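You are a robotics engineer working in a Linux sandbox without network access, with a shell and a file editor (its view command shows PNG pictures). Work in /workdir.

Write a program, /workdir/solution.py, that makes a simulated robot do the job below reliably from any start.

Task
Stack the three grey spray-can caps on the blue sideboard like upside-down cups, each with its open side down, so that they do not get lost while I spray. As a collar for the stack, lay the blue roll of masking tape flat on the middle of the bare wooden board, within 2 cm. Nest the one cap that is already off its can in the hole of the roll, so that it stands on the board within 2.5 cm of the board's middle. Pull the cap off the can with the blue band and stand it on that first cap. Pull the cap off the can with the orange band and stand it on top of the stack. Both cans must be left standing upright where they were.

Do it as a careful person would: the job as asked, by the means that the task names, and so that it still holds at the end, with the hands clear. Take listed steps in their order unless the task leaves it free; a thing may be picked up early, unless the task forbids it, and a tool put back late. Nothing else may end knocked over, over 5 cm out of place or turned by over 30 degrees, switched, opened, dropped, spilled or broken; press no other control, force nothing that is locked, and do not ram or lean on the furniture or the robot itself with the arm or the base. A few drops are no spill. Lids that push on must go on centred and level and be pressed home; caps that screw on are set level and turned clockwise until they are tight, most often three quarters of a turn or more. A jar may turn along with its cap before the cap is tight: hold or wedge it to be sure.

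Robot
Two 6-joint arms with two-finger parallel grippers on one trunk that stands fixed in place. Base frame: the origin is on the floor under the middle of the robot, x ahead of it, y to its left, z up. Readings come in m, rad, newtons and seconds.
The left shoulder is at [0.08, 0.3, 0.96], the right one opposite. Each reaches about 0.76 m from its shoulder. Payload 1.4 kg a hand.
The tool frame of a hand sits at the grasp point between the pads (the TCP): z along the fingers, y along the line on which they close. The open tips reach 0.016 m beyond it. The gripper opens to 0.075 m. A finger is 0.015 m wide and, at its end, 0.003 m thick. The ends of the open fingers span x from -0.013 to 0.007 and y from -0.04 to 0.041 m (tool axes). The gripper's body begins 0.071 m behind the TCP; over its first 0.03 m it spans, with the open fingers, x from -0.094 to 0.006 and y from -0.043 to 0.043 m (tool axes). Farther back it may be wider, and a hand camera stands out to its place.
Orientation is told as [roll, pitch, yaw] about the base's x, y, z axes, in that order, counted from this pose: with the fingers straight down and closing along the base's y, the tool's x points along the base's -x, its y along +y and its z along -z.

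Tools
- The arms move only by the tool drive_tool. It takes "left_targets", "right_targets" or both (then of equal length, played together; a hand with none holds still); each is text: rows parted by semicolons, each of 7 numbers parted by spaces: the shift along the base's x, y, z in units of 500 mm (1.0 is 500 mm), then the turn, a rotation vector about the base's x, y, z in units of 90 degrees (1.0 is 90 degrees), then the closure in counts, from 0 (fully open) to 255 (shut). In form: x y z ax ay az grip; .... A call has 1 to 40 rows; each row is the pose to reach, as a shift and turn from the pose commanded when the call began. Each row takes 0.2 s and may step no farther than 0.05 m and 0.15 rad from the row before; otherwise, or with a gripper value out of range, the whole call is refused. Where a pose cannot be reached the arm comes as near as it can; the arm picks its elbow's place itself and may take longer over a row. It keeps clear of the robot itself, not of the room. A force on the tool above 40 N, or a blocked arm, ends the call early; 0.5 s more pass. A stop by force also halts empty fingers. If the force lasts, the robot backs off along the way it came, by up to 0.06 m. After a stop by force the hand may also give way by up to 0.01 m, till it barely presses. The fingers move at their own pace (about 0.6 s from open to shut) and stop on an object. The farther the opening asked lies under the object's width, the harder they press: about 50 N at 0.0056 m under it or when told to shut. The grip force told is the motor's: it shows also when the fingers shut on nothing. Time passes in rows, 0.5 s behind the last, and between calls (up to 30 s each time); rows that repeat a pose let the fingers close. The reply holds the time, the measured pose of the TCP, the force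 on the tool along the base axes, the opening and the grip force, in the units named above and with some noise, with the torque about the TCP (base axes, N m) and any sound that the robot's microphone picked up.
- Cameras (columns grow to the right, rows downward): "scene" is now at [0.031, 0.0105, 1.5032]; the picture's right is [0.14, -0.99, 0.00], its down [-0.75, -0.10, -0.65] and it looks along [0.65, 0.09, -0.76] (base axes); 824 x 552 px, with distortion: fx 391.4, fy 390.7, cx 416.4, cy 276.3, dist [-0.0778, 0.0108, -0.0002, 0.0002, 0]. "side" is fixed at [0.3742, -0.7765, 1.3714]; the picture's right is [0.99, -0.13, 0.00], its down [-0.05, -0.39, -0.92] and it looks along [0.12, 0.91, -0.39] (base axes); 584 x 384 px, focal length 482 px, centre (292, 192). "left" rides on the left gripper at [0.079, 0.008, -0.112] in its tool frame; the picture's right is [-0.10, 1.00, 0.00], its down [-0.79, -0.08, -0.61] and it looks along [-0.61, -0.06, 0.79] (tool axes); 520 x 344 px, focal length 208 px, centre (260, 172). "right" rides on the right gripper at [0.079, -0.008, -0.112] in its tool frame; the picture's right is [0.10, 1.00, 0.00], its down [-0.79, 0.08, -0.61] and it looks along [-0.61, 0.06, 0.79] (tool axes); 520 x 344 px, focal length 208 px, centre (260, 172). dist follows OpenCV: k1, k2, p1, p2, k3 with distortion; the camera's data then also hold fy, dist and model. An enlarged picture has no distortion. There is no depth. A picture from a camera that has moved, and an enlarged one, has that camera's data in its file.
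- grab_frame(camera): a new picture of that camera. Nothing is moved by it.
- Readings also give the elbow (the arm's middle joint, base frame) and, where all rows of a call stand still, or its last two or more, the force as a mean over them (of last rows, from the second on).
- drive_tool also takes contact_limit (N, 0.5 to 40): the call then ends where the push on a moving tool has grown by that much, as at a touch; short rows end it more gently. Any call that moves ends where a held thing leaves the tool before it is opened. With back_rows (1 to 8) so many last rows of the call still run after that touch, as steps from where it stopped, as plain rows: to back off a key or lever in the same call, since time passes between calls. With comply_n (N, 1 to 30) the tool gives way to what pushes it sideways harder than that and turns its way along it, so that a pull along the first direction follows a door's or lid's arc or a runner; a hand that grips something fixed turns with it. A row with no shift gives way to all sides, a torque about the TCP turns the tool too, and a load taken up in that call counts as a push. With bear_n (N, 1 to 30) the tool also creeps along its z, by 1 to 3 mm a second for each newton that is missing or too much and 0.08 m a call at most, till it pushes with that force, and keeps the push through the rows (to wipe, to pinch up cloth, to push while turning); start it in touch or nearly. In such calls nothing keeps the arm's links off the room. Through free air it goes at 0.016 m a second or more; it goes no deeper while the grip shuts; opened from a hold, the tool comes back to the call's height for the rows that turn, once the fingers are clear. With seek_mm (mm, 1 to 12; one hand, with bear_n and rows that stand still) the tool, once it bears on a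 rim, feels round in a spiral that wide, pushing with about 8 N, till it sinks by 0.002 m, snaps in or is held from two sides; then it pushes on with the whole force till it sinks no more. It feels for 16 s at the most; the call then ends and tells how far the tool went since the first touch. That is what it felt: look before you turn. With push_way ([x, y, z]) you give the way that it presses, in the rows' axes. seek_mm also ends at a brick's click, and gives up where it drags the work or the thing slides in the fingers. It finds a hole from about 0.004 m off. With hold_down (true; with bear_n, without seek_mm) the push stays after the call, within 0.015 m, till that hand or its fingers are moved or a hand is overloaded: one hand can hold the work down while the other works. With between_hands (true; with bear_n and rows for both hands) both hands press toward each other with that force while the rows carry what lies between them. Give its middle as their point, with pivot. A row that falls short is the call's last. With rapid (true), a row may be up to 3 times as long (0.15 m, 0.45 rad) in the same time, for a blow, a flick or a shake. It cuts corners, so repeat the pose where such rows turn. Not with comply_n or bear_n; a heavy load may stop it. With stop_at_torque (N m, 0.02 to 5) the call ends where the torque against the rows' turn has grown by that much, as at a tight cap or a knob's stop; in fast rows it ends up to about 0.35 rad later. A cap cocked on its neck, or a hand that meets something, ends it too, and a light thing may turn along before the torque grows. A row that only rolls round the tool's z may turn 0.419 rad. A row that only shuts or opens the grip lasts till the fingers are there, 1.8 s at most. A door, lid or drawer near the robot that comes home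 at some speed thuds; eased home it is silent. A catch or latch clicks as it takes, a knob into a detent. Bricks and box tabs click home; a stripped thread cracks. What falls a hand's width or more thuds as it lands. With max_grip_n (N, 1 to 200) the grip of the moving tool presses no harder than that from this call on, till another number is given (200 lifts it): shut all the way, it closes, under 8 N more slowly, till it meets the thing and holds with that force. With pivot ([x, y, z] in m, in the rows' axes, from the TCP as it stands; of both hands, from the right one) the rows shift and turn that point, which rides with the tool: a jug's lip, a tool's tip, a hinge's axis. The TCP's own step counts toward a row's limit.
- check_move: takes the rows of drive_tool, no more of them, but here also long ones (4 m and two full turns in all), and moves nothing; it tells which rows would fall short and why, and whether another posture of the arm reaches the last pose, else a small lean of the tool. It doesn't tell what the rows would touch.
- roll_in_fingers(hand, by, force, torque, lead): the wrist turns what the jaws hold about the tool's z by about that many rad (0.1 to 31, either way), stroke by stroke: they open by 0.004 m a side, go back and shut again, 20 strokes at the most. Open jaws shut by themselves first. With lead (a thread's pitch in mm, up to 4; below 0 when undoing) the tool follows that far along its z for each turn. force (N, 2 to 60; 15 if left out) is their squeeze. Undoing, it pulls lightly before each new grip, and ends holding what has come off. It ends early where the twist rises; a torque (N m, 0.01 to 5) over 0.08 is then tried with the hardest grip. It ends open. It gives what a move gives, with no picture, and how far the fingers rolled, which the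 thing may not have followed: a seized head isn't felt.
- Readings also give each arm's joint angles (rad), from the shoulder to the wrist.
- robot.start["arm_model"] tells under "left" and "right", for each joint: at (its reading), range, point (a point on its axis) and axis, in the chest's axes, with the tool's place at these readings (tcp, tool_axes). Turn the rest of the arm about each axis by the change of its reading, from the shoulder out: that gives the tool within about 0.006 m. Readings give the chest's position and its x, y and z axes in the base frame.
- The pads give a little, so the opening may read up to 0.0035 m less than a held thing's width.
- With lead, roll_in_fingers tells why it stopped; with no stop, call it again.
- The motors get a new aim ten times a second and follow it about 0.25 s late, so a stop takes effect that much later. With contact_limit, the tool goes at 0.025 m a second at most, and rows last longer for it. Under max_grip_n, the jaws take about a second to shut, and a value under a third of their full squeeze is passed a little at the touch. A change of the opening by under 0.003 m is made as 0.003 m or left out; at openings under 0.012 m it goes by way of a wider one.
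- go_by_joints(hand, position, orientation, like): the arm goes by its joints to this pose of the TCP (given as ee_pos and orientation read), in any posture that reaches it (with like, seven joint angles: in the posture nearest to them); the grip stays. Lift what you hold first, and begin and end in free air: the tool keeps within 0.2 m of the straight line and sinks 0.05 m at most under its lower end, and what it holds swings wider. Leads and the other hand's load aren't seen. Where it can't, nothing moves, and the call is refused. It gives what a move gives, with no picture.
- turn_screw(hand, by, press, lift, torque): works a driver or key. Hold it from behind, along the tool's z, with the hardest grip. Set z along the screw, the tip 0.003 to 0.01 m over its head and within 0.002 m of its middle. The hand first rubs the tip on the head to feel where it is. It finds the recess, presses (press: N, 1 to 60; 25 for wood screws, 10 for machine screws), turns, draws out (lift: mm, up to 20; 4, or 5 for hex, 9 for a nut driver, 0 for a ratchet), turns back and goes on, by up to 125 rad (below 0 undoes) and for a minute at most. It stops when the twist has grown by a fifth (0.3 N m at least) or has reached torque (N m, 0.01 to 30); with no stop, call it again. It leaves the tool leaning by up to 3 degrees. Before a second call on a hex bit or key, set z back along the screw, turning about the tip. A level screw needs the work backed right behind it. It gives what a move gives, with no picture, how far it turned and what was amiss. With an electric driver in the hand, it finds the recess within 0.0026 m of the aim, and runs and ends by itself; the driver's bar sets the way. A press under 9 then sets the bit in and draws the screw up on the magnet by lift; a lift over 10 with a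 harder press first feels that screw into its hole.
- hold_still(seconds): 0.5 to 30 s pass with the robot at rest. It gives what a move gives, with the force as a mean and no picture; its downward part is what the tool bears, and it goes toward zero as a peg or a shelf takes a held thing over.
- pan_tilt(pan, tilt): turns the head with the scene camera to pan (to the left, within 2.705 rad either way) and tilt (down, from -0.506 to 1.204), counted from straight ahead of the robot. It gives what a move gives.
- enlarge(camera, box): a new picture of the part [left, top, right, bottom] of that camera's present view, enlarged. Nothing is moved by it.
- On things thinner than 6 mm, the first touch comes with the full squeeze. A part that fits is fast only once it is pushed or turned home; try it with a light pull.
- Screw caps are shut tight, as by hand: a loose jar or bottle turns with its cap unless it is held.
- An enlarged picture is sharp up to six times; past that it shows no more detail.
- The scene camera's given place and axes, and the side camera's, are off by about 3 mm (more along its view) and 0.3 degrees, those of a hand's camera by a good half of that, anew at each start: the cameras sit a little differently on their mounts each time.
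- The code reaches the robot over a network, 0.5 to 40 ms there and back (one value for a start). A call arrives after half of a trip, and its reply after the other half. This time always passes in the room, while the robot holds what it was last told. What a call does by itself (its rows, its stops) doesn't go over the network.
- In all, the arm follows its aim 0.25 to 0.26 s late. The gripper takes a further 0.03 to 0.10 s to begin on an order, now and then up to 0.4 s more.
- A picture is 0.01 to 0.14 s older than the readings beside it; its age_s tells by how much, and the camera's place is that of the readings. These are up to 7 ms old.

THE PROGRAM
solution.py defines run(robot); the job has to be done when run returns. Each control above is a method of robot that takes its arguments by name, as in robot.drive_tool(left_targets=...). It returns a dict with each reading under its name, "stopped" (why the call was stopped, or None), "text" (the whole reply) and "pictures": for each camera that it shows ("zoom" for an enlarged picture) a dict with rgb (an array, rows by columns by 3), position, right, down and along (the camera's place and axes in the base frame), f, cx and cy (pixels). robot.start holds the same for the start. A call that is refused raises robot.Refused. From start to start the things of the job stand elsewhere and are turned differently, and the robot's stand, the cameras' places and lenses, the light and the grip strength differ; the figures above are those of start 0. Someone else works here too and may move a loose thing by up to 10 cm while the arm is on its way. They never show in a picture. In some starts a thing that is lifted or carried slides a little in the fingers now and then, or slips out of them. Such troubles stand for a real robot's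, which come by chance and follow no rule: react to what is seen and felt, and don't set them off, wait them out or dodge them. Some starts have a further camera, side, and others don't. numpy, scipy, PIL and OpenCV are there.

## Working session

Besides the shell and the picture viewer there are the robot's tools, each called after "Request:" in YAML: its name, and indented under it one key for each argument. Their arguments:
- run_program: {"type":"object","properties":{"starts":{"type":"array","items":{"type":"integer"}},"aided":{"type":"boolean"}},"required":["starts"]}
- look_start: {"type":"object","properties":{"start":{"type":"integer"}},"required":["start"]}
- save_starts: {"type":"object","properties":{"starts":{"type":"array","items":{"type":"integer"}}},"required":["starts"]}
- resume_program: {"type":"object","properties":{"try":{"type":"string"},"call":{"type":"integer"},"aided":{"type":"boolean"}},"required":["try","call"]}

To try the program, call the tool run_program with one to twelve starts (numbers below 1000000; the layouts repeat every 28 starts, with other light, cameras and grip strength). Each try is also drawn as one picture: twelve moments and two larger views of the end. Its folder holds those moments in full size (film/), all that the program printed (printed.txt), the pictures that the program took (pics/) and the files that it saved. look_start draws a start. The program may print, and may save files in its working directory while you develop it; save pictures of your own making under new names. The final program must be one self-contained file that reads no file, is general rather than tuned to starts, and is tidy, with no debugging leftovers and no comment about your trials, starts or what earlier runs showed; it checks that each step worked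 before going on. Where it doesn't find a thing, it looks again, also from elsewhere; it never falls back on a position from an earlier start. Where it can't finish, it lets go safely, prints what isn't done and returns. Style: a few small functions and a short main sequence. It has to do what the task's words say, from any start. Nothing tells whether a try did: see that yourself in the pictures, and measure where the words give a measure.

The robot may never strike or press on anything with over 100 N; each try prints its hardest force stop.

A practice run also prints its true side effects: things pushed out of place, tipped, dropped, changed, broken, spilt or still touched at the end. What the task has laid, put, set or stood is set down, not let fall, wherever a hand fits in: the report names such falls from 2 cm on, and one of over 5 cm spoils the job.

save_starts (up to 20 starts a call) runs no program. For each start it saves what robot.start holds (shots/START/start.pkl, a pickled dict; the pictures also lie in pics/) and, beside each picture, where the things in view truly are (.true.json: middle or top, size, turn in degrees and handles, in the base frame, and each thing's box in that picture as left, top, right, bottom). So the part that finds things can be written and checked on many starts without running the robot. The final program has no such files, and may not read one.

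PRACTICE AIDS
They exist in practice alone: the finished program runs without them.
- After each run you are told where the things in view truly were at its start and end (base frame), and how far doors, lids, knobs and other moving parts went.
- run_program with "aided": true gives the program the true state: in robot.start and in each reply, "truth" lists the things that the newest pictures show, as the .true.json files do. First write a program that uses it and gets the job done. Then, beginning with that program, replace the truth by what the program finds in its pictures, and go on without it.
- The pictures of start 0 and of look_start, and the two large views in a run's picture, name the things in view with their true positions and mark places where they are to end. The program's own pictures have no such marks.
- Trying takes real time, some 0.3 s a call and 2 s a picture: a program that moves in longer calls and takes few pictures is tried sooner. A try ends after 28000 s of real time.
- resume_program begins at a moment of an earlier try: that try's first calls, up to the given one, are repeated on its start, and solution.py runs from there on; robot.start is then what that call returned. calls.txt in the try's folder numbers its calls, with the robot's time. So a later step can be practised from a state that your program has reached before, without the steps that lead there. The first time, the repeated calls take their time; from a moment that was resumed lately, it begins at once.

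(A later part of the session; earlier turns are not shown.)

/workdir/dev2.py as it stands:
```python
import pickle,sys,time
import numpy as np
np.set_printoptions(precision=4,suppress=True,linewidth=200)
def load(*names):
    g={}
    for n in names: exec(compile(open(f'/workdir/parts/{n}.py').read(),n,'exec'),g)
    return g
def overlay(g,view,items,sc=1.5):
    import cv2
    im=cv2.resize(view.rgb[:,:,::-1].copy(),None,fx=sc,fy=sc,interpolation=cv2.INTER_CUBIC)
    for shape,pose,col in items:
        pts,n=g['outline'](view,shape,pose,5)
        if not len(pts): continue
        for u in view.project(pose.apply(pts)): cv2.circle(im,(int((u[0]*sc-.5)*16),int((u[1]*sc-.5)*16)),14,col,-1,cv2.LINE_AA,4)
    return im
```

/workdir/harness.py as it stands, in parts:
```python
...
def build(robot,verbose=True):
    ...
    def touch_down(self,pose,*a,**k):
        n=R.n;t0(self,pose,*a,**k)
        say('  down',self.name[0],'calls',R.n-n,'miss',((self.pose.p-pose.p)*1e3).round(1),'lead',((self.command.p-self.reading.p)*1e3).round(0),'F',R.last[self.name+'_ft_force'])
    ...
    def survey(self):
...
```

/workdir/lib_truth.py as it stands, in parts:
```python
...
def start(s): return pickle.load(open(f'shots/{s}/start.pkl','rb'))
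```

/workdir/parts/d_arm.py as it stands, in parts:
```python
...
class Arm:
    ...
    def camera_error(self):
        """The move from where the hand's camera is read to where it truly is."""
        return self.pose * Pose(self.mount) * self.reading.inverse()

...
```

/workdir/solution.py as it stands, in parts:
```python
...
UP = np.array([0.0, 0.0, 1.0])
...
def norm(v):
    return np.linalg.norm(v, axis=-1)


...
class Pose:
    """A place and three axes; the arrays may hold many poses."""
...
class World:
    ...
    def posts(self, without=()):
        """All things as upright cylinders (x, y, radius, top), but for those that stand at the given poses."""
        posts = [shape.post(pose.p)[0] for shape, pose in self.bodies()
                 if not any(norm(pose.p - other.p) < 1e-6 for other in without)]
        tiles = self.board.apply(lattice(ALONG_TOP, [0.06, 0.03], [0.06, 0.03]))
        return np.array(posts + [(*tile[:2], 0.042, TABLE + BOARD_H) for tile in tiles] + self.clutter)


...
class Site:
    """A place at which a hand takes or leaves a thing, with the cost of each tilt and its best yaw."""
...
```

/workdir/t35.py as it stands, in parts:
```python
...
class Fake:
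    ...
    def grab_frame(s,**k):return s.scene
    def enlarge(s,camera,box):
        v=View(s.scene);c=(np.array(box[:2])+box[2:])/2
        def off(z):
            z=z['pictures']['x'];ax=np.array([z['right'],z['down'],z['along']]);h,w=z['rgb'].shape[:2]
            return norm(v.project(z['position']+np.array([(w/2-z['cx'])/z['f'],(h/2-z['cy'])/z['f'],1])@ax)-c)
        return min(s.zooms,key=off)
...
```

View /tmp/m.png

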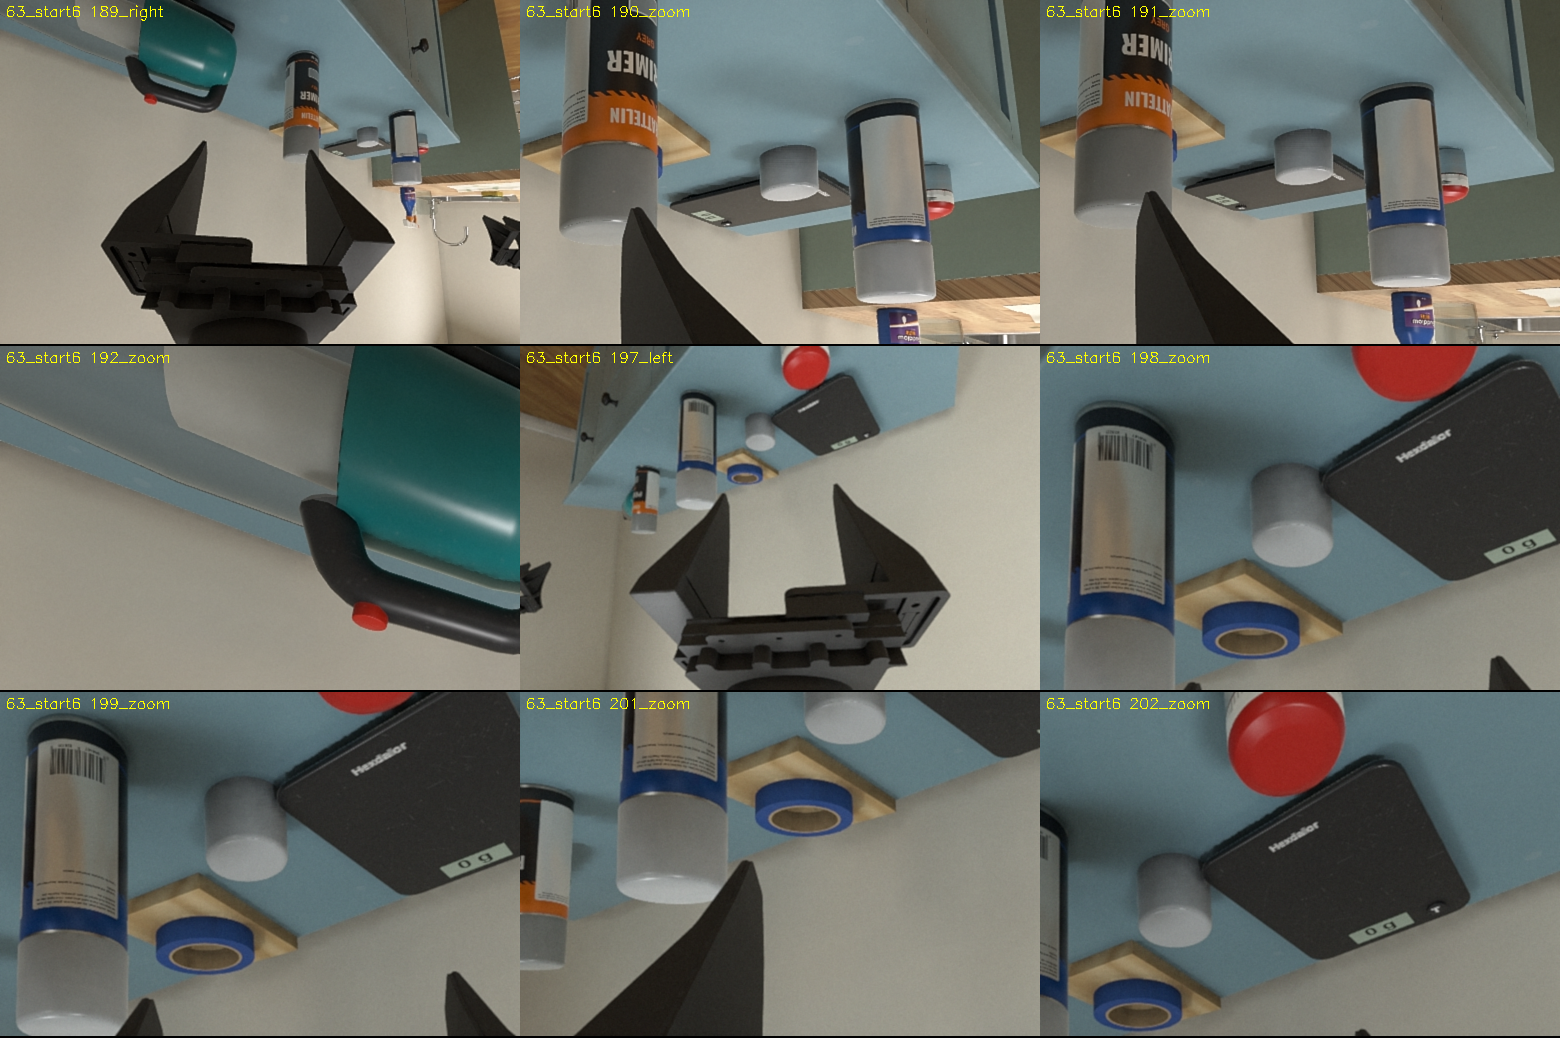

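```bash
cd /workdir && cat > stub_data.py <<'EOF'
"""dev only: collects the hands' search views with the loose cap at several places"""
import sys; sys.path.insert(0,'/workdir')
import harness, numpy as np, cv2, pickle, time, os
def run(robot):
    g,robot=harness.build(robot);g['LOG'][0]=0
    say=g['say'];Trouble=g['Trouble'];Pose=g['Pose'];UP=g['UP'];R=g['RR'];Site=g['Site'];G=g['LOOSE_GRIP']
    rng=np.random.default_rng(int(time.time()*1000)%2**31+os.getpid())
    world=g['World'](robot)
    arms=left,right=g['Arm'](robot,world,'left'),g['Arm'](robot,world,'right')
    left.other,right.other=right,left
    g['unfold'](arms);world.survey();g['take_bearings'](arms,world)
    T0=(lambda t:t['things'] if isinstance(t,dict) else t)(robot.start['truth'])
    far=[np.array(t['centre']) for t in T0 if t['name'] in('kitchen scale','hand vacuum')]
    N=[0];P=lambda p:(p.p,p.R)
    def collect(tag,cap):
        for arm in arms:
            g['travel'](arm,Pose([0.36, 0.4 * arm.side, 1.06], g['tool_axes'](-0.6 * arm.side, 0.7)))
            r=robot.grab_frame(camera=arm.name);moved=arm.camera_error()
            tiles=[([x,y,x+174,y+116],robot.enlarge(camera=arm.name,box=[x,y,x+174,y+116])['pictures']) for x in(0,173,346) for y in(0,114)]
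            pickle.dump(dict(tag=tag,arm=arm.name,pic=r['pictures'],tiles=tiles,moved=P(moved),truth=r.get('truth'),cap=cap,board=P(world.board),tape=P(world.tape),front=world.front,
                cans={k:P(c) for k,c in world.cans.items()},capped=dict(world.capped)),open('view%d.pkl'%N[0],'wb'));N[0]+=1
            g['park'](arm)
    cap=next(iter(world.loose))
    for name in rng.permutation(['orange','blue']):
      try:
        can=world.cans[name];posts=world.posts(without=[cap]);plans=[]
        for d in (0.085,0.1,0.12):
            spot=can.p+d*g['unit'](g['flat'](can.p-[0.03,0,0]))
            if g['gap_to_posts'](spot[None]+0.01*UP,0.034,posts)<0.005 or spot[0]>0.7 or any(np.linalg.norm((spot-c)[:2])<0.165 for c in far): continue
            plans+=[(*g['agree_on'](Site(a,G,cap.p,posts),Site(a,G,spot,posts)),a,spot) for a in arms]
        if not(plans and g['cheapest'](plans)[0]<3):
            say('Not hidden behind',name);collect('plain',cap.p);continue
        c,(pick,put),arm,spot=g['cheapest'](plans)
        g['take'](arm,g['CAP'],cap,G,pick);g['travel'](arm,g['aim'](arm,spot+0.035*UP,put));arm.touch_down(g['aim'](arm,spot,put));cap=Pose(spot);world.loose[cap]=g['CAP'];g['let_go'](arm)
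        g['free_hands'](arms);say('Now behind',name,spot.round(3))
        collect('hidden',spot)
      except (Trouble,robot.Refused,StopIteration) as t:
        say('Setback',t);g['free_hands'](arms);return
EOF
cp stub_data.py solution.py
```

```text
(no output)
```

Request:
run_program:
  starts: [1,2,3,6,8,10,12,15,19,21,22,25]
  aided: true

```text
start 1: the program ran to its end; ended at 119 s after 73 calls; force stops 0; side effects: none; picture: runs/064_start1/film.png
truly, at the start (base frame, m): masking tape middle [0.478, 0.012, 0.812], turned 6.0 degrees; bare sample board middle [0.647, -0.116, 0.809], turned 74.0 degrees; lid middle [0.46, -0.139, 0.826], turned 90.0 degrees; spray can middle [0.595, 0.091, 0.889], turned -15.0 degrees; lid middle [0.595, 0.091, 0.973], turned -15.0 degrees; spray can middle [0.432, -0.238, 0.889], turned 40.0 degrees; lid middle [0.432, -0.238, 0.973], turned 40.0 degrees; dial middle [0.47, 0.341, 0.848], turned to 0.0 degrees (shut 0.0, open 355.0); kitchen timer middle [0.47, 0.341, 0.817], turned 90.0 degrees; kitchen scale middle [0.66, 0.291, 0.809], turned 90.0 degrees; hand vacuum power button middle [0.556, -0.442, 0.952], slid to -0.0 (shut 0.0, open 0.002); top sideboard drawer middle [0.524, -0.15, 0.63], slid to 0.0 (shut 0.0, open 0.308); hand vacuum middle [0.57, -0.521, 0.876], turned 100.0 degrees; kitchen scale tare button middle [0.746, 0.346, 0.819], slid to -0.0 (shut 0.0, open 0.002)
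truly, at the end (base frame, m): masking tape middle [0.478, 0.012, 0.812], turned 6.0 degrees; bare sample board middle [0.647, -0.116, 0.809], turned 74.0 degrees; lid middle [0.46, -0.139, 0.826], turned 90.0 degrees; spray can middle [0.595, 0.091, 0.889], turned -15.0 degrees; lid middle [0.595, 0.091, 0.973], turned -15.0 degrees; spray can middle [0.432, -0.238, 0.889], turned 40.0 degrees; lid middle [0.432, -0.238, 0.973], turned 40.0 degrees; hand vacuum power button middle [0.556, -0.442, 0.952], slid to -0.0 (shut 0.0, open 0.002); dial middle [0.47, 0.341, 0.848], turned to 0.0 degrees (shut 0.0, open 355.0); kitchen timer middle [0.47, 0.341, 0.817], turned 90.0 degrees; hand vacuum middle [0.57, -0.521, 0.876], turned 100.0 degrees
truly, parts that move: dial turns from 0 (shut) to 355 (open) degrees: 0 at the start, 0 to 0 on the way, 0 at the end; hand vacuum power button slides from 0 (shut) to 2 (open) mm: -0 at the start, -0 to -0 on the way, -0 at the end; top sideboard drawer slides from 0 (shut) to 308 (open) mm: 0 at the start, 0 to 0 on the way, 0 at the end; kitchen scale tare button slides from 0 (shut) to 2 (open) mm: -0 at the start, -0 to -0 on the way, -0 at the end
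#37 Not hidden behind orange
#55 Not hidden behind blue

start 2: the program ran to its end; ended at 166 s after 112 calls; force stops 0; side effects: none; picture: runs/064_start2/film.png
truly, at the start (base frame, m): masking tape middle [0.393, 0.141, 0.812], turned -116.0 degrees; bare sample board middle [0.625, -0.028, 0.809], turned -175.0 degrees; lid middle [0.456, -0.03, 0.826], turned 90.0 degrees; spray can middle [0.542, 0.22, 0.889], turned 155.0 degrees; lid middle [0.542, 0.22, 0.973], turned 155.0 degrees; spray can middle [0.402, -0.178, 0.889], turned 166.0 degrees; lid middle [0.402, -0.178, 0.973], turned 166.0 degrees; dial middle [0.466, 0.45, 0.848], turned to 0.0 degrees (shut 0.0, open 355.0); kitchen timer middle [0.466, 0.45, 0.817], turned 90.0 degrees; hand vacuum power button middle [0.506, -0.442, 0.952], slid to -0.0 (shut 0.0, open 0.002); hand vacuum middle [0.52, -0.521, 0.876], turned 100.0 degrees; kitchen scale middle [0.656, 0.4, 0.809], turned 90.0 degrees; top sideboard drawer middle [0.474, -0.15, 0.63], slid to 0.0 (shut 0.0, open 0.308); kitchen scale tare button middle [0.742, 0.455, 0.819], slid to -0.0 (shut 0.0, open 0.002)
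truly, at the end (base frame, m): masking tape middle [0.393, 0.141, 0.812], turned -116.0 degrees; bare sample board middle [0.625, -0.028, 0.809], turned -175.0 degrees; lid middle [0.512, -0.231, 0.826], turned 110.0 degrees; spray can middle [0.542, 0.22, 0.889], turned 155.0 degrees; lid middle [0.542, 0.22, 0.973], turned 155.0 degrees; spray can middle [0.402, -0.178, 0.889], turned 166.0 degrees; lid middle [0.402, -0.178, 0.973], turned 166.0 degrees; hand vacuum power button middle [0.506, -0.442, 0.952], slid to -0.0 (shut 0.0, open 0.002); dial middle [0.466, 0.45, 0.848], turned to 0.0 degrees (shut 0.0, open 355.0); kitchen timer middle [0.466, 0.45, 0.817], turned 90.0 degrees; hand vacuum middle [0.52, -0.521, 0.876], turned 100.0 degrees; kitchen scale middle [0.656, 0.4, 0.809], turned 90.0 degrees
truly, parts that move: dial turns from 0 (shut) to 355 (open) degrees: 0 at the start, 0 to 0 on the way, 0 at the end; hand vacuum power button slides from 0 (shut) to 2 (open) mm: -0 at the start, -0 to -0 on the way, -0 at the end; top sideboard drawer slides from 0 (shut) to 308 (open) mm: 0 at the start, 0 to 0 on the way, 0 at the end; kitchen scale tare button slides from 0 (shut) to 2 (open) mm: -0 at the start, -0 to -0 on the way, -0 at the end
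#76 Now behind orange [ 0.511 -0.229  0.8  ]
#94 Not hidden behind blue

start 3: the program ran to its end; ended at 176 s after 136 calls; force stops 0; side effects: none; picture: runs/064_start3/film.png
truly, at the start (base frame, m): masking tape middle [0.446, 0.001, 0.812], turned -87.0 degrees; bare sample board middle [0.645, 0.033, 0.809], turned 106.0 degrees; lid middle [0.46, -0.126, 0.826], turned 90.0 degrees; spray can middle [0.449, 0.131, 0.889], turned 142.0 degrees; lid middle [0.449, 0.131, 0.973], turned 142.0 degrees; spray can middle [0.511, -0.205, 0.889], turned 91.0 degrees; lid middle [0.511, -0.205, 0.973], turned 91.0 degrees; dial middle [0.47, 0.354, 0.848], turned to 0.0 degrees (shut 0.0, open 355.0); kitchen timer middle [0.47, 0.354, 0.817], turned 90.0 degrees; hand vacuum power button middle [0.556, -0.442, 0.952], slid to -0.0 (shut 0.0, open 0.002); hand vacuum middle [0.57, -0.521, 0.876], turned 100.0 degrees; kitchen scale middle [0.66, 0.304, 0.809], turned 90.0 degrees; top sideboard drawer middle [0.524, -0.15, 0.63], slid to 0.0 (shut 0.0, open 0.308); kitchen scale tare button middle [0.746, 0.359, 0.819], slid to -0.0 (shut 0.0, open 0.002)
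truly, at the end (base frame, m): masking tape middle [0.446, 0.001, 0.812], turned -87.0 degrees; bare sample board middle [0.645, 0.033, 0.809], turned 106.0 degrees; lid middle [0.556, 0.174, 0.826], turned 87.0 degrees; spray can middle [0.449, 0.131, 0.889], turned 142.0 degrees; lid middle [0.449, 0.131, 0.973], turned 142.0 degrees; spray can middle [0.511, -0.205, 0.889], turned 91.0 degrees; lid middle [0.511, -0.205, 0.973], turned 91.0 degrees; hand vacuum power button middle [0.556, -0.442, 0.952], slid to -0.0 (shut 0.0, open 0.002); dial middle [0.47, 0.354, 0.848], turned to 0.0 degrees (shut 0.0, open 355.0); kitchen timer middle [0.47, 0.354, 0.817], turned 90.0 degrees; hand vacuum middle [0.57, -0.521, 0.876], turned 100.0 degrees
truly, parts that move: dial turns from 0 (shut) to 355 (open) degrees: 0 at the start, 0 to 0 on the way, 0 at the end; hand vacuum power button slides from 0 (shut) to 2 (open) mm: -0 at the start, -0 to -0 on the way, -0 at the end; top sideboard drawer slides from 0 (shut) to 308 (open) mm: 0 at the start, 0 to 0 on the way, 0 at the end; kitchen scale tare button slides from 0 (shut) to 2 (open) mm: -0 at the start, -0 to -0 on the way, -0 at the end; middle sideboard drawer slides from 0 (shut) to 308 (open) mm: 0 at the start, 0 to 0 on the way, 0 at the end
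#100 Now behind blue [0.557 0.164 0.8  ]
#118 Not hidden behind orange

start 6: the program ran to its end; ended at 156 s after 97 calls; force stops 0; side effects: none; picture: runs/064_start6/film.png
truly, at the start (base frame, m): masking tape middle [0.423, 0.005, 0.812], turned 85.0 degrees; bare sample board middle [0.691, 0.03, 0.809], turned -8.0 degrees; lid middle [0.46, -0.102, 0.826], turned 90.0 degrees; spray can middle [0.445, 0.166, 0.889], turned 90.0 degrees; lid middle [0.445, 0.166, 0.973], turned 90.0 degrees; spray can middle [0.495, -0.202, 0.889], turned -88.0 degrees; lid middle [0.495, -0.202, 0.973], turned -88.0 degrees; dial middle [0.47, 0.378, 0.848], turned to 0.0 degrees (shut 0.0, open 355.0); kitchen timer middle [0.47, 0.378, 0.817], turned 90.0 degrees; hand vacuum middle [0.57, -0.521, 0.876], turned 100.0 degrees; kitchen scale middle [0.66, 0.328, 0.809], turned 90.0 degrees; top sideboard drawer middle [0.524, -0.15, 0.63], slid to 0.0 (shut 0.0, open 0.308); kitchen scale tare button middle [0.746, 0.383, 0.819], slid to -0.0 (shut 0.0, open 0.002)
truly, at the end (base frame, m): masking tape middle [0.423, 0.005, 0.812], turned 85.0 degrees; bare sample board middle [0.691, 0.03, 0.809], turned -8.0 degrees; lid middle [0.617, -0.238, 0.826], turned 165.0 degrees; spray can middle [0.445, 0.166, 0.889], turned 90.0 degrees; lid middle [0.445, 0.166, 0.973], turned 90.0 degrees; spray can middle [0.495, -0.202, 0.889], turned -88.0 degrees; lid middle [0.495, -0.202, 0.973], turned -88.0 degrees; hand vacuum power button middle [0.558, -0.442, 0.952], slid to -0.0 (shut 0.0, open 0.002); dial middle [0.47, 0.378, 0.848], turned to 0.0 degrees (shut 0.0, open 355.0); kitchen timer middle [0.47, 0.378, 0.817], turned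 90.0 degrees; hand vacuum middle [0.568, -0.522, 0.876], turned 98.0 degrees
truly, parts that move: dial turns from 0 (shut) to 355 (open) degrees: 0 at the start, 0 to 0 on the way, 0 at the end; top sideboard drawer slides from 0 (shut) to 308 (open) mm: 0 at the start, 0 to 0 on the way, 0 at the end; kitchen scale tare button slides from 0 (shut) to 2 (open) mm: -0 at the start, -0 to -0 on the way, -0 at the end; hand vacuum power button slides from 0 (shut) to 2 (open) mm: -0 at the start, -0 to -0 on the way, -0 at the end
#35 Not hidden behind blue
#79 Now behind orange [ 0.604 -0.247  0.8  ]

start 8: the program ran to its end; ended at 160 s after 109 calls; force stops 0; side effects: none; picture: runs/064_start8/film.png
truly, at the start (base frame, m): masking tape middle [0.446, 0.061, 0.812], turned 180.0 degrees; bare sample board middle [0.683, 0.104, 0.809], turned 57.0 degrees; lid middle [0.46, -0.097, 0.826], turned 90.0 degrees; spray can middle [0.411, 0.205, 0.889], turned 178.0 degrees; lid middle [0.411, 0.205, 0.973], turned 178.0 degrees; spray can middle [0.483, -0.228, 0.889], turned 30.0 degrees; lid middle [0.483, -0.228, 0.973], turned 30.0 degrees; dial middle [0.47, 0.383, 0.848], turned to 0.0 degrees (shut 0.0, open 355.0); kitchen timer middle [0.47, 0.383, 0.817], turned 90.0 degrees; kitchen scale middle [0.66, 0.333, 0.809], turned 90.0 degrees; kitchen scale tare button middle [0.746, 0.388, 0.819], slid to -0.0 (shut 0.0, open 0.002); hand vacuum middle [0.57, -0.521, 0.876], turned 100.0 degrees; top sideboard drawer middle [0.524, -0.15, 0.63], slid to 0.0 (shut 0.0, open 0.308)
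truly, at the end (base frame, m): masking tape middle [0.446, 0.061, 0.812], turned 180.0 degrees; bare sample board middle [0.683, 0.104, 0.809], turned 57.0 degrees; lid middle [0.5, 0.246, 0.826], turned 70.0 degrees; spray can middle [0.411, 0.205, 0.889], turned 178.0 degrees; lid middle [0.411, 0.205, 0.973], turned 178.0 degrees; spray can middle [0.483, -0.228, 0.889], turned 30.0 degrees; lid middle [0.483, -0.228, 0.973], turned 30.0 degrees; hand vacuum power button middle [0.556, -0.442, 0.952], slid to -0.0 (shut 0.0, open 0.002); dial middle [0.471, 0.4, 0.848], turned to 1.0 degrees (shut 0.0, open 355.0); kitchen timer middle [0.471, 0.4, 0.817], turned 85.0 degrees; hand vacuum middle [0.57, -0.521, 0.876], turned 100.0 degrees
truly, parts that move: dial turns from 0 (shut) to 355 (open) degrees: 0 at the start, 0 to 1.6 on the way, 1 at the end; kitchen scale tare button slides from 0 (shut) to 2 (open) mm: -0 at the start, -0 to -0 on the way, -0 at the end; top sideboard drawer slides from 0 (shut) to 308 (open) mm: 0 at the start, 0 to 0 on the way, 0 at the end; hand vacuum power button slides from 0 (shut) to 2 (open) mm: -0 at the start, -0 to -0 on the way, -0 at the end
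#73 Now behind blue [0.501 0.254 0.8  ]
#91 Not hidden behind orange

start 10: the program ran to its end; ended at 192 s after 111 calls; force stops 0; side effects: none; picture: runs/064_start10/film.png
truly, at the start (base frame, m): masking tape middle [0.475, 0.014, 0.812], turned -90.0 degrees; bare sample board middle [0.699, -0.035, 0.809], turned 73.0 degrees; lid middle [0.46, -0.093, 0.826], turned 90.0 degrees; spray can middle [0.417, 0.182, 0.889], turned 137.0 degrees; lid middle [0.417, 0.182, 0.973], turned 137.0 degrees; spray can middle [0.412, -0.185, 0.889], turned 65.0 degrees; lid middle [0.412, -0.185, 0.973], turned 65.0 degrees; dial middle [0.47, 0.387, 0.848], turned to 0.0 degrees (shut 0.0, open 355.0); kitchen timer middle [0.47, 0.387, 0.817], turned 90.0 degrees; kitchen scale middle [0.66, 0.337, 0.809], turned 90.0 degrees; top sideboard drawer middle [0.524, -0.25, 0.63], slid to 0.0 (shut 0.0, open 0.308); hand vacuum middle [0.57, -0.621, 0.876], turned 100.0 degrees; kitchen scale tare button middle [0.746, 0.392, 0.819], slid to -0.0 (shut 0.0, open 0.002)
truly, at the end (base frame, m): masking tape middle [0.475, 0.014, 0.812], turned -90.0 degrees; bare sample board middle [0.699, -0.035, 0.809], turned 73.0 degrees; lid middle [0.523, 0.236, 0.826], turned 101.0 degrees; spray can middle [0.417, 0.182, 0.889], turned 137.0 degrees; lid middle [0.417, 0.182, 0.973], turned 137.0 degrees; spray can middle [0.412, -0.185, 0.889], turned 65.0 degrees; lid middle [0.412, -0.185, 0.973], turned 65.0 degrees; dial middle [0.47, 0.387, 0.848], turned to 0.0 degrees (shut 0.0, open 355.0); hand vacuum power button middle [0.556, -0.542, 0.952], slid to -0.0 (shut 0.0, open 0.002); kitchen timer middle [0.47, 0.387, 0.817],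 turned 90.0 degrees; hand vacuum middle [0.57, -0.621, 0.876], turned 100.0 degrees
truly, parts that move: dial turns from 0 (shut) to 355 (open) degrees: 0 at the start, 0 to 0 on the way, 0 at the end; top sideboard drawer slides from 0 (shut) to 308 (open) mm: 0 at the start, 0 to 0 on the way, 0 at the end; kitchen scale tare button slides from 0 (shut) to 2 (open) mm: -0 at the start, -0 to -0 on the way, -0 at the end; hand vacuum power button slides from 0 (shut) to 2 (open) mm: -0 at the start, -0 to -0 on the way, -0 at the end; left sideboard door turns from 0 (shut) to 108 (open) degrees: 0 at the start, 0 to 0 on the way, 0 at the end
#75 Now behind blue [0.53 0.23 0.8 ]
#93 Not hidden behind orange

start 12: the program ran to its end; ended at 121 s after 71 calls; force stops 0; side effects: none; picture: runs/064_start12/film.png
truly, at the start (base frame, m): masking tape middle [0.455, -0.076, 0.812], turned -37.0 degrees; bare sample board middle [0.669, -0.146, 0.809], turned -6.0 degrees; lid middle [0.46, -0.21, 0.826], turned 90.0 degrees; spray can middle [0.623, 0.053, 0.889], turned 110.0 degrees; lid middle [0.623, 0.053, 0.973], turned 110.0 degrees; spray can middle [0.549, -0.312, 0.889], turned 95.0 degrees; lid middle [0.549, -0.312, 0.973], turned 95.0 degrees; dial middle [0.47, 0.27, 0.848], turned to 0.0 degrees (shut 0.0, open 355.0); kitchen timer middle [0.47, 0.27, 0.817], turned 90.0 degrees; kitchen scale middle [0.66, 0.22, 0.809], turned 90.0 degrees; hand vacuum middle [0.57, -0.571, 0.876], turned 100.0 degrees; top sideboard drawer middle [0.524, -0.2, 0.63], slid to 0.0 (shut 0.0, open 0.308); kitchen scale tare button middle [0.746, 0.275, 0.819], slid to -0.0 (shut 0.0, open 0.002)
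truly, at the end (base frame, m): masking tape middle [0.455, -0.076, 0.812], turned -37.0 degrees; bare sample board middle [0.669, -0.146, 0.809], turned -6.0 degrees; lid middle [0.46, -0.21, 0.826], turned 90.0 degrees; spray can middle [0.623, 0.053, 0.889], turned 110.0 degrees; lid middle [0.623, 0.053, 0.973], turned 110.0 degrees; spray can middle [0.549, -0.312, 0.889], turned 95.0 degrees; lid middle [0.549, -0.312, 0.973], turned 95.0 degrees; hand vacuum power button middle [0.556, -0.492, 0.952], slid to -0.0 (shut 0.0, open 0.002); dial middle [0.47, 0.27, 0.848], turned to 0.0 degrees (shut 0.0, open 355.0); kitchen timer middle [0.47, 0.27, 0.817], turned 90.0 degrees; hand vacuum middle [0.57, -0.571, 0.876], turned 100.0 degrees
truly, parts that move: dial turns from 0 (shut) to 355 (open) degrees: 0 at the start, 0 to 0 on the way, 0 at the end; top sideboard drawer slides from 0 (shut) to 308 (open) mm: 0 at the start, 0 to 0 on the way, 0 at the end; kitchen scale tare button slides from 0 (shut) to 2 (open) mm: -0 at the start, -0 to -0 on the way, -0 at the end; hand vacuum power button slides from 0 (shut) to 2 (open) mm: -0 at the start, -0 to -0 on the way, -0 at the end
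#35 Not hidden behind orange
#53 Not hidden behind blue

start 15: the program ran to its end; ended at 110 s after 69 calls; force stops 0; side effects: none; picture: runs/064_start15/film.png
truly, at the start (base frame, m): masking tape middle [0.48, 0.057, 0.812], turned 62.0 degrees; bare sample board middle [0.687, 0.102, 0.809], turned -92.0 degrees; lid middle [0.46, -0.065, 0.826], turned 90.0 degrees; spray can middle [0.481, 0.187, 0.889], turned 16.0 degrees; lid middle [0.481, 0.187, 0.973], turned 16.0 degrees; spray can middle [0.607, -0.122, 0.889], turned 89.0 degrees; lid middle [0.607, -0.122, 0.973], turned 89.0 degrees; dial middle [0.47, 0.415, 0.848], turned to 0.0 degrees (shut 0.0, open 355.0); kitchen timer middle [0.47, 0.415, 0.817], turned 90.0 degrees; hand vacuum power button middle [0.556, -0.442, 0.952], slid to -0.0 (shut 0.0, open 0.002); hand vacuum middle [0.57, -0.521, 0.876], turned 100.0 degrees; kitchen scale middle [0.66, 0.365, 0.809], turned 90.0 degrees; top sideboard drawer middle [0.524, -0.15, 0.63], slid to 0.0 (shut 0.0, open 0.308)
truly, at the end (base frame, m): masking tape middle [0.48, 0.057, 0.812], turned 62.0 degrees; bare sample board middle [0.687, 0.102, 0.809], turned -92.0 degrees; lid middle [0.46, -0.065, 0.826], turned 90.0 degrees; spray can middle [0.481, 0.187, 0.889], turned 16.0 degrees; lid middle [0.481, 0.187, 0.973], turned 16.0 degrees; spray can middle [0.607, -0.122, 0.889], turned 89.0 degrees; lid middle [0.607, -0.122, 0.973], turned 89.0 degrees; dial middle [0.47, 0.415, 0.848], turned to 0.0 degrees (shut 0.0, open 355.0); hand vacuum power button middle [0.556, -0.442, 0.952], slid to -0.0 (shut 0.0, open 0.002); kitchen timer middle [0.47, 0.415, 0.817], turned 90.0 degrees; hand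 vacuum middle [0.57, -0.521, 0.876], turned 100.0 degrees; kitchen scale middle [0.66, 0.365, 0.809], turned 90.0 degrees
truly, parts that move: dial turns from 0 (shut) to 355 (open) degrees: 0 at the start, 0 to 0 on the way, 0 at the end; hand vacuum power button slides from 0 (shut) to 2 (open) mm: -0 at the start, -0 to -0 on the way, -0 at the end; top sideboard drawer slides from 0 (shut) to 308 (open) mm: 0 at the start, 0 to 0 on the way, 0 at the end; kitchen scale tare button slides from 0 (shut) to 2 (open) mm: -0 at the start, -0 to -0 on the way, -0 at the end
#33 Not hidden behind blue
#51 Not hidden behind orange

start 19: the program ran to its end; ended at 122 s after 73 calls; force stops 0; side effects: none; picture: runs/064_start19/film.png
truly, at the start (base frame, m): masking tape middle [0.449, 0.122, 0.812], turned 170.0 degrees; bare sample board middle [0.675, 0.045, 0.809], turned -3.0 degrees; lid middle [0.46, -0.024, 0.826], turned 90.0 degrees; spray can middle [0.625, 0.198, 0.889], turned 167.0 degrees; lid middle [0.625, 0.198, 0.973], turned 167.0 degrees; spray can middle [0.41, -0.174, 0.889], turned 162.0 degrees; lid middle [0.41, -0.174, 0.973], turned 162.0 degrees; dial middle [0.47, 0.456, 0.848], turned to 0.0 degrees (shut 0.0, open 355.0); hand vacuum power button middle [0.556, -0.342, 0.952], slid to -0.0 (shut 0.0, open 0.002); kitchen timer middle [0.47, 0.456, 0.817], turned 90.0 degrees; hand vacuum middle [0.57, -0.421, 0.876], turned 100.0 degrees; kitchen scale middle [0.66, 0.406, 0.809], turned 90.0 degrees; top sideboard drawer middle [0.524, -0.05, 0.63], slid to 0.0 (shut 0.0, open 0.308)
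truly, at the end (base frame, m): masking tape middle [0.449, 0.122, 0.812], turned 170.0 degrees; bare sample board middle [0.675, 0.045, 0.809], turned -3.0 degrees; lid middle [0.46, -0.024, 0.826], turned 90.0 degrees; spray can middle [0.625, 0.198, 0.889], turned 167.0 degrees; lid middle [0.625, 0.198, 0.973], turned 167.0 degrees; spray can middle [0.41, -0.174, 0.889], turned 162.0 degrees; lid middle [0.41, -0.174, 0.973], turned 162.0 degrees; hand vacuum power button middle [0.556, -0.342, 0.952], slid to -0.0 (shut 0.0, open 0.002); dial middle [0.47, 0.456, 0.848], turned to 0.0 degrees (shut 0.0, open 355.0); kitchen timer middle [0.47, 0.456, 0.817], turned 90.0 degrees; hand vacuum middle [0.57, -0.421, 0.876], turned 100.0 degrees
truly, parts that move: dial turns from 0 (shut) to 355 (open) degrees: 0 at the start, 0 to 0 on the way, 0 at the end; hand vacuum power button slides from 0 (shut) to 2 (open) mm: -0 at the start, -0 to -0 on the way, -0 at the end; top sideboard drawer slides from 0 (shut) to 308 (open) mm: 0 at the start, 0 to 0 on the way, 0 at the end; kitchen scale tare button slides from 0 (shut) to 2 (open) mm: -0 at the start, -0 to -0 on the way, -0 at the end
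#37 Not hidden behind orange
#55 Not hidden behind blue

start 21: the program ran to its end; ended at 180 s after 115 calls; force stops 0; side effects: none; picture: runs/064_start21/film.png
truly, at the start (base frame, m): masking tape middle [0.411, 0.204, 0.812], turned -15.0 degrees; bare sample board middle [0.648, 0.063, 0.809], turned -108.0 degrees; lid middle [0.41, 0.01, 0.826], turned 90.0 degrees; spray can middle [0.543, 0.246, 0.889], turned 112.0 degrees; lid middle [0.543, 0.246, 0.973], turned 112.0 degrees; spray can middle [0.429, -0.082, 0.889], turned -104.0 degrees; lid middle [0.429, -0.082, 0.973], turned -104.0 degrees; dial middle [0.42, 0.49, 0.848], turned to 0.0 degrees (shut 0.0, open 355.0); kitchen timer middle [0.42, 0.49, 0.817], turned 90.0 degrees; kitchen scale middle [0.61, 0.44, 0.809], turned 90.0 degrees; hand vacuum middle [0.52, -0.521, 0.876], turned 100.0 degrees; top sideboard drawer middle [0.474, -0.15, 0.63], slid to 0.0 (shut 0.0, open 0.308)
truly, at the end (base frame, m): masking tape middle [0.411, 0.204, 0.812], turned -15.0 degrees; bare sample board middle [0.648, 0.063, 0.809], turned -108.0 degrees; lid middle [0.544, -0.106, 0.826], turned 50.0 degrees; spray can middle [0.543, 0.246, 0.889], turned 112.0 degrees; lid middle [0.543, 0.246, 0.973], turned 112.0 degrees; spray can middle [0.429, -0.082, 0.889], turned -104.0 degrees; lid middle [0.429, -0.082, 0.973], turned -104.0 degrees; hand vacuum power button middle [0.506, -0.442, 0.952], slid to -0.0 (shut 0.0, open 0.002); dial middle [0.42, 0.49, 0.848], turned to 0.0 degrees (shut 0.0, open 355.0); kitchen timer middle [0.42, 0.49, 0.817], turned 90.0 degrees; hand vacuum middle [0.52, -0.521, 0.876], turned 100.0 degrees; kitchen scale middle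 [0.61, 0.44, 0.809], turned 90.0 degrees
truly, parts that move: dial turns from 0 (shut) to 355 (open) degrees: 0 at the start, 0 to 0 on the way, 0 at the end; top sideboard drawer slides from 0 (shut) to 308 (open) mm: 0 at the start, 0 to 0 on the way, 0 at the end; hand vacuum power button slides from 0 (shut) to 2 (open) mm: -0 at the start, -0 to -0 on the way, -0 at the end; kitchen scale tare button slides from 0 (shut) to 2 (open) mm: -0 at the start, -0 to -0 on the way, -0 at the end
#79 Now behind orange [ 0.542 -0.108  0.8  ]
#97 Not hidden behind blue

start 22: the program ran to its end; ended at 171 s after 124 calls; force stops 0; side effects: none; picture: runs/064_start22/film.png
truly, at the start (base frame, m): masking tape middle [0.429, -0.029, 0.812], turned 173.0 degrees; bare sample board middle [0.627, -0.102, 0.809], turned 112.0 degrees; lid middle [0.41, -0.15, 0.826], turned 90.0 degrees; spray can middle [0.431, 0.089, 0.889], turned 95.0 degrees; lid middle [0.431, 0.089, 0.973], turned 95.0 degrees; spray can middle [0.425, -0.238, 0.889], turned 4.0 degrees; lid middle [0.425, -0.238, 0.973], turned 4.0 degrees; dial middle [0.42, 0.33, 0.848], turned to 0.0 degrees (shut 0.0, open 355.0); kitchen timer middle [0.42, 0.33, 0.817], turned 90.0 degrees; hand vacuum middle [0.52, -0.521, 0.876], turned 100.0 degrees; kitchen scale middle [0.61, 0.28, 0.809], turned 90.0 degrees; kitchen scale tare button middle [0.696, 0.335, 0.819], slid to -0.0 (shut 0.0, open 0.002); top sideboard drawer middle [0.474, -0.15, 0.63], slid to 0.0 (shut 0.0, open 0.308)
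truly, at the end (base frame, m): masking tape middle [0.429, -0.029, 0.812], turned 173.0 degrees; bare sample board middle [0.627, -0.102, 0.809], turned 112.0 degrees; lid middle [0.544, 0.119, 0.826], turned 72.0 degrees; spray can middle [0.431, 0.089, 0.889], turned 95.0 degrees; lid middle [0.431, 0.089, 0.973], turned 95.0 degrees; spray can middle [0.425, -0.238, 0.889], turned 4.0 degrees; lid middle [0.425, -0.238, 0.973], turned 4.0 degrees; hand vacuum power button middle [0.506, -0.442, 0.952], slid to -0.0 (shut 0.0, open 0.002); dial middle [0.42, 0.33, 0.848], turned to 0.0 degrees (shut 0.0, open 355.0); hand vacuum middle [0.52, -0.521, 0.876], turned 100.0 degrees; kitchen timer middle [0.42, 0.33, 0.817], turned 90.0 degrees; kitchen scale middle [0.61, 0.28, 0.809], turned 90.0 degrees
truly, parts that move: dial turns from 0 (shut) to 355 (open) degrees: 0 at the start, 0 to 0 on the way, 0 at the end; kitchen scale tare button slides from 0 (shut) to 2 (open) mm: -0 at the start, -0 to -0 on the way, -0 at the end; top sideboard drawer slides from 0 (shut) to 308 (open) mm: 0 at the start, 0 to 0 on the way, 0 at the end; hand vacuum power button slides from 0 (shut) to 2 (open) mm: -0 at the start, -0 to -0 on the way, -0 at the end; middle sideboard drawer slides from 0 (shut) to 308 (open) mm: 0 at the start, 0 to 0 on the way, 0 at the end
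#88 Now behind blue [0.544 0.114 0.8  ]
#106 Not hidden behind orange

start 25: the program ran to its end; ended at 171 s after 114 calls; force stops 0; side effects: none; picture: runs/064_start25/film.png
truly, at the start (base frame, m): masking tape middle [0.462, 0.074, 0.812], turned -97.0 degrees; bare sample board middle [0.664, -0.006, 0.809], turned -75.0 degrees; lid middle [0.46, -0.053, 0.826], turned 90.0 degrees; spray can middle [0.539, 0.198, 0.889], turned -22.0 degrees; lid middle [0.539, 0.198, 0.973], turned -22.0 degrees; spray can middle [0.531, -0.204, 0.889], turned 54.0 degrees; lid middle [0.531, -0.204, 0.973], turned 54.0 degrees; dial middle [0.47, 0.427, 0.848], turned to 0.0 degrees (shut 0.0, open 355.0); kitchen timer middle [0.47, 0.427, 0.817], turned 90.0 degrees; kitchen scale middle [0.66, 0.377, 0.809], turned 90.0 degrees; top sideboard drawer middle [0.524, -0.25, 0.63], slid to 0.0 (shut 0.0, open 0.308); hand vacuum middle [0.57, -0.621, 0.876], turned 100.0 degrees; kitchen scale tare button middle [0.746, 0.432, 0.819], slid to -0.0 (shut 0.0, open 0.002)
truly, at the end (base frame, m): masking tape middle [0.462, 0.074, 0.812], turned -97.0 degrees; bare sample board middle [0.664, -0.006, 0.809], turned -75.0 degrees; lid middle [0.64, -0.256, 0.826], turned 103.0 degrees; spray can middle [0.539, 0.198, 0.889], turned -22.0 degrees; lid middle [0.539, 0.198, 0.973], turned -22.0 degrees; spray can middle [0.531, -0.204, 0.889], turned 54.0 degrees; lid middle [0.531, -0.204, 0.973], turned 54.0 degrees; dial middle [0.47, 0.427, 0.848], turned to 0.0 degrees (shut 0.0, open 355.0); kitchen timer middle [0.47, 0.427, 0.817], turned 90.0 degrees; hand vacuum power button middle [0.556, -0.542, 0.952], slid to -0.0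 (shut 0.0, open 0.002); hand vacuum middle [0.57, -0.621, 0.876], turned 100.0 degrees; kitchen scale middle [0.66, 0.377, 0.809], turned 90.0 degrees
truly, parts that move: dial turns from 0 (shut) to 355 (open) degrees: 0 at the start, 0 to 0 on the way, 0 at the end; top sideboard drawer slides from 0 (shut) to 308 (open) mm: 0 at the start, 0 to 0 on the way, 0 at the end; kitchen scale tare button slides from 0 (shut) to 2 (open) mm: -0 at the start, -0 to -0 on the way, -0 at the end; hand vacuum power button slides from 0 (shut) to 2 (open) mm: -0 at the start, -0 to -0 on the way, -0 at the end
#78 Now behind orange [ 0.638 -0.252  0.8  ]
#96 Not hidden behind blue
```

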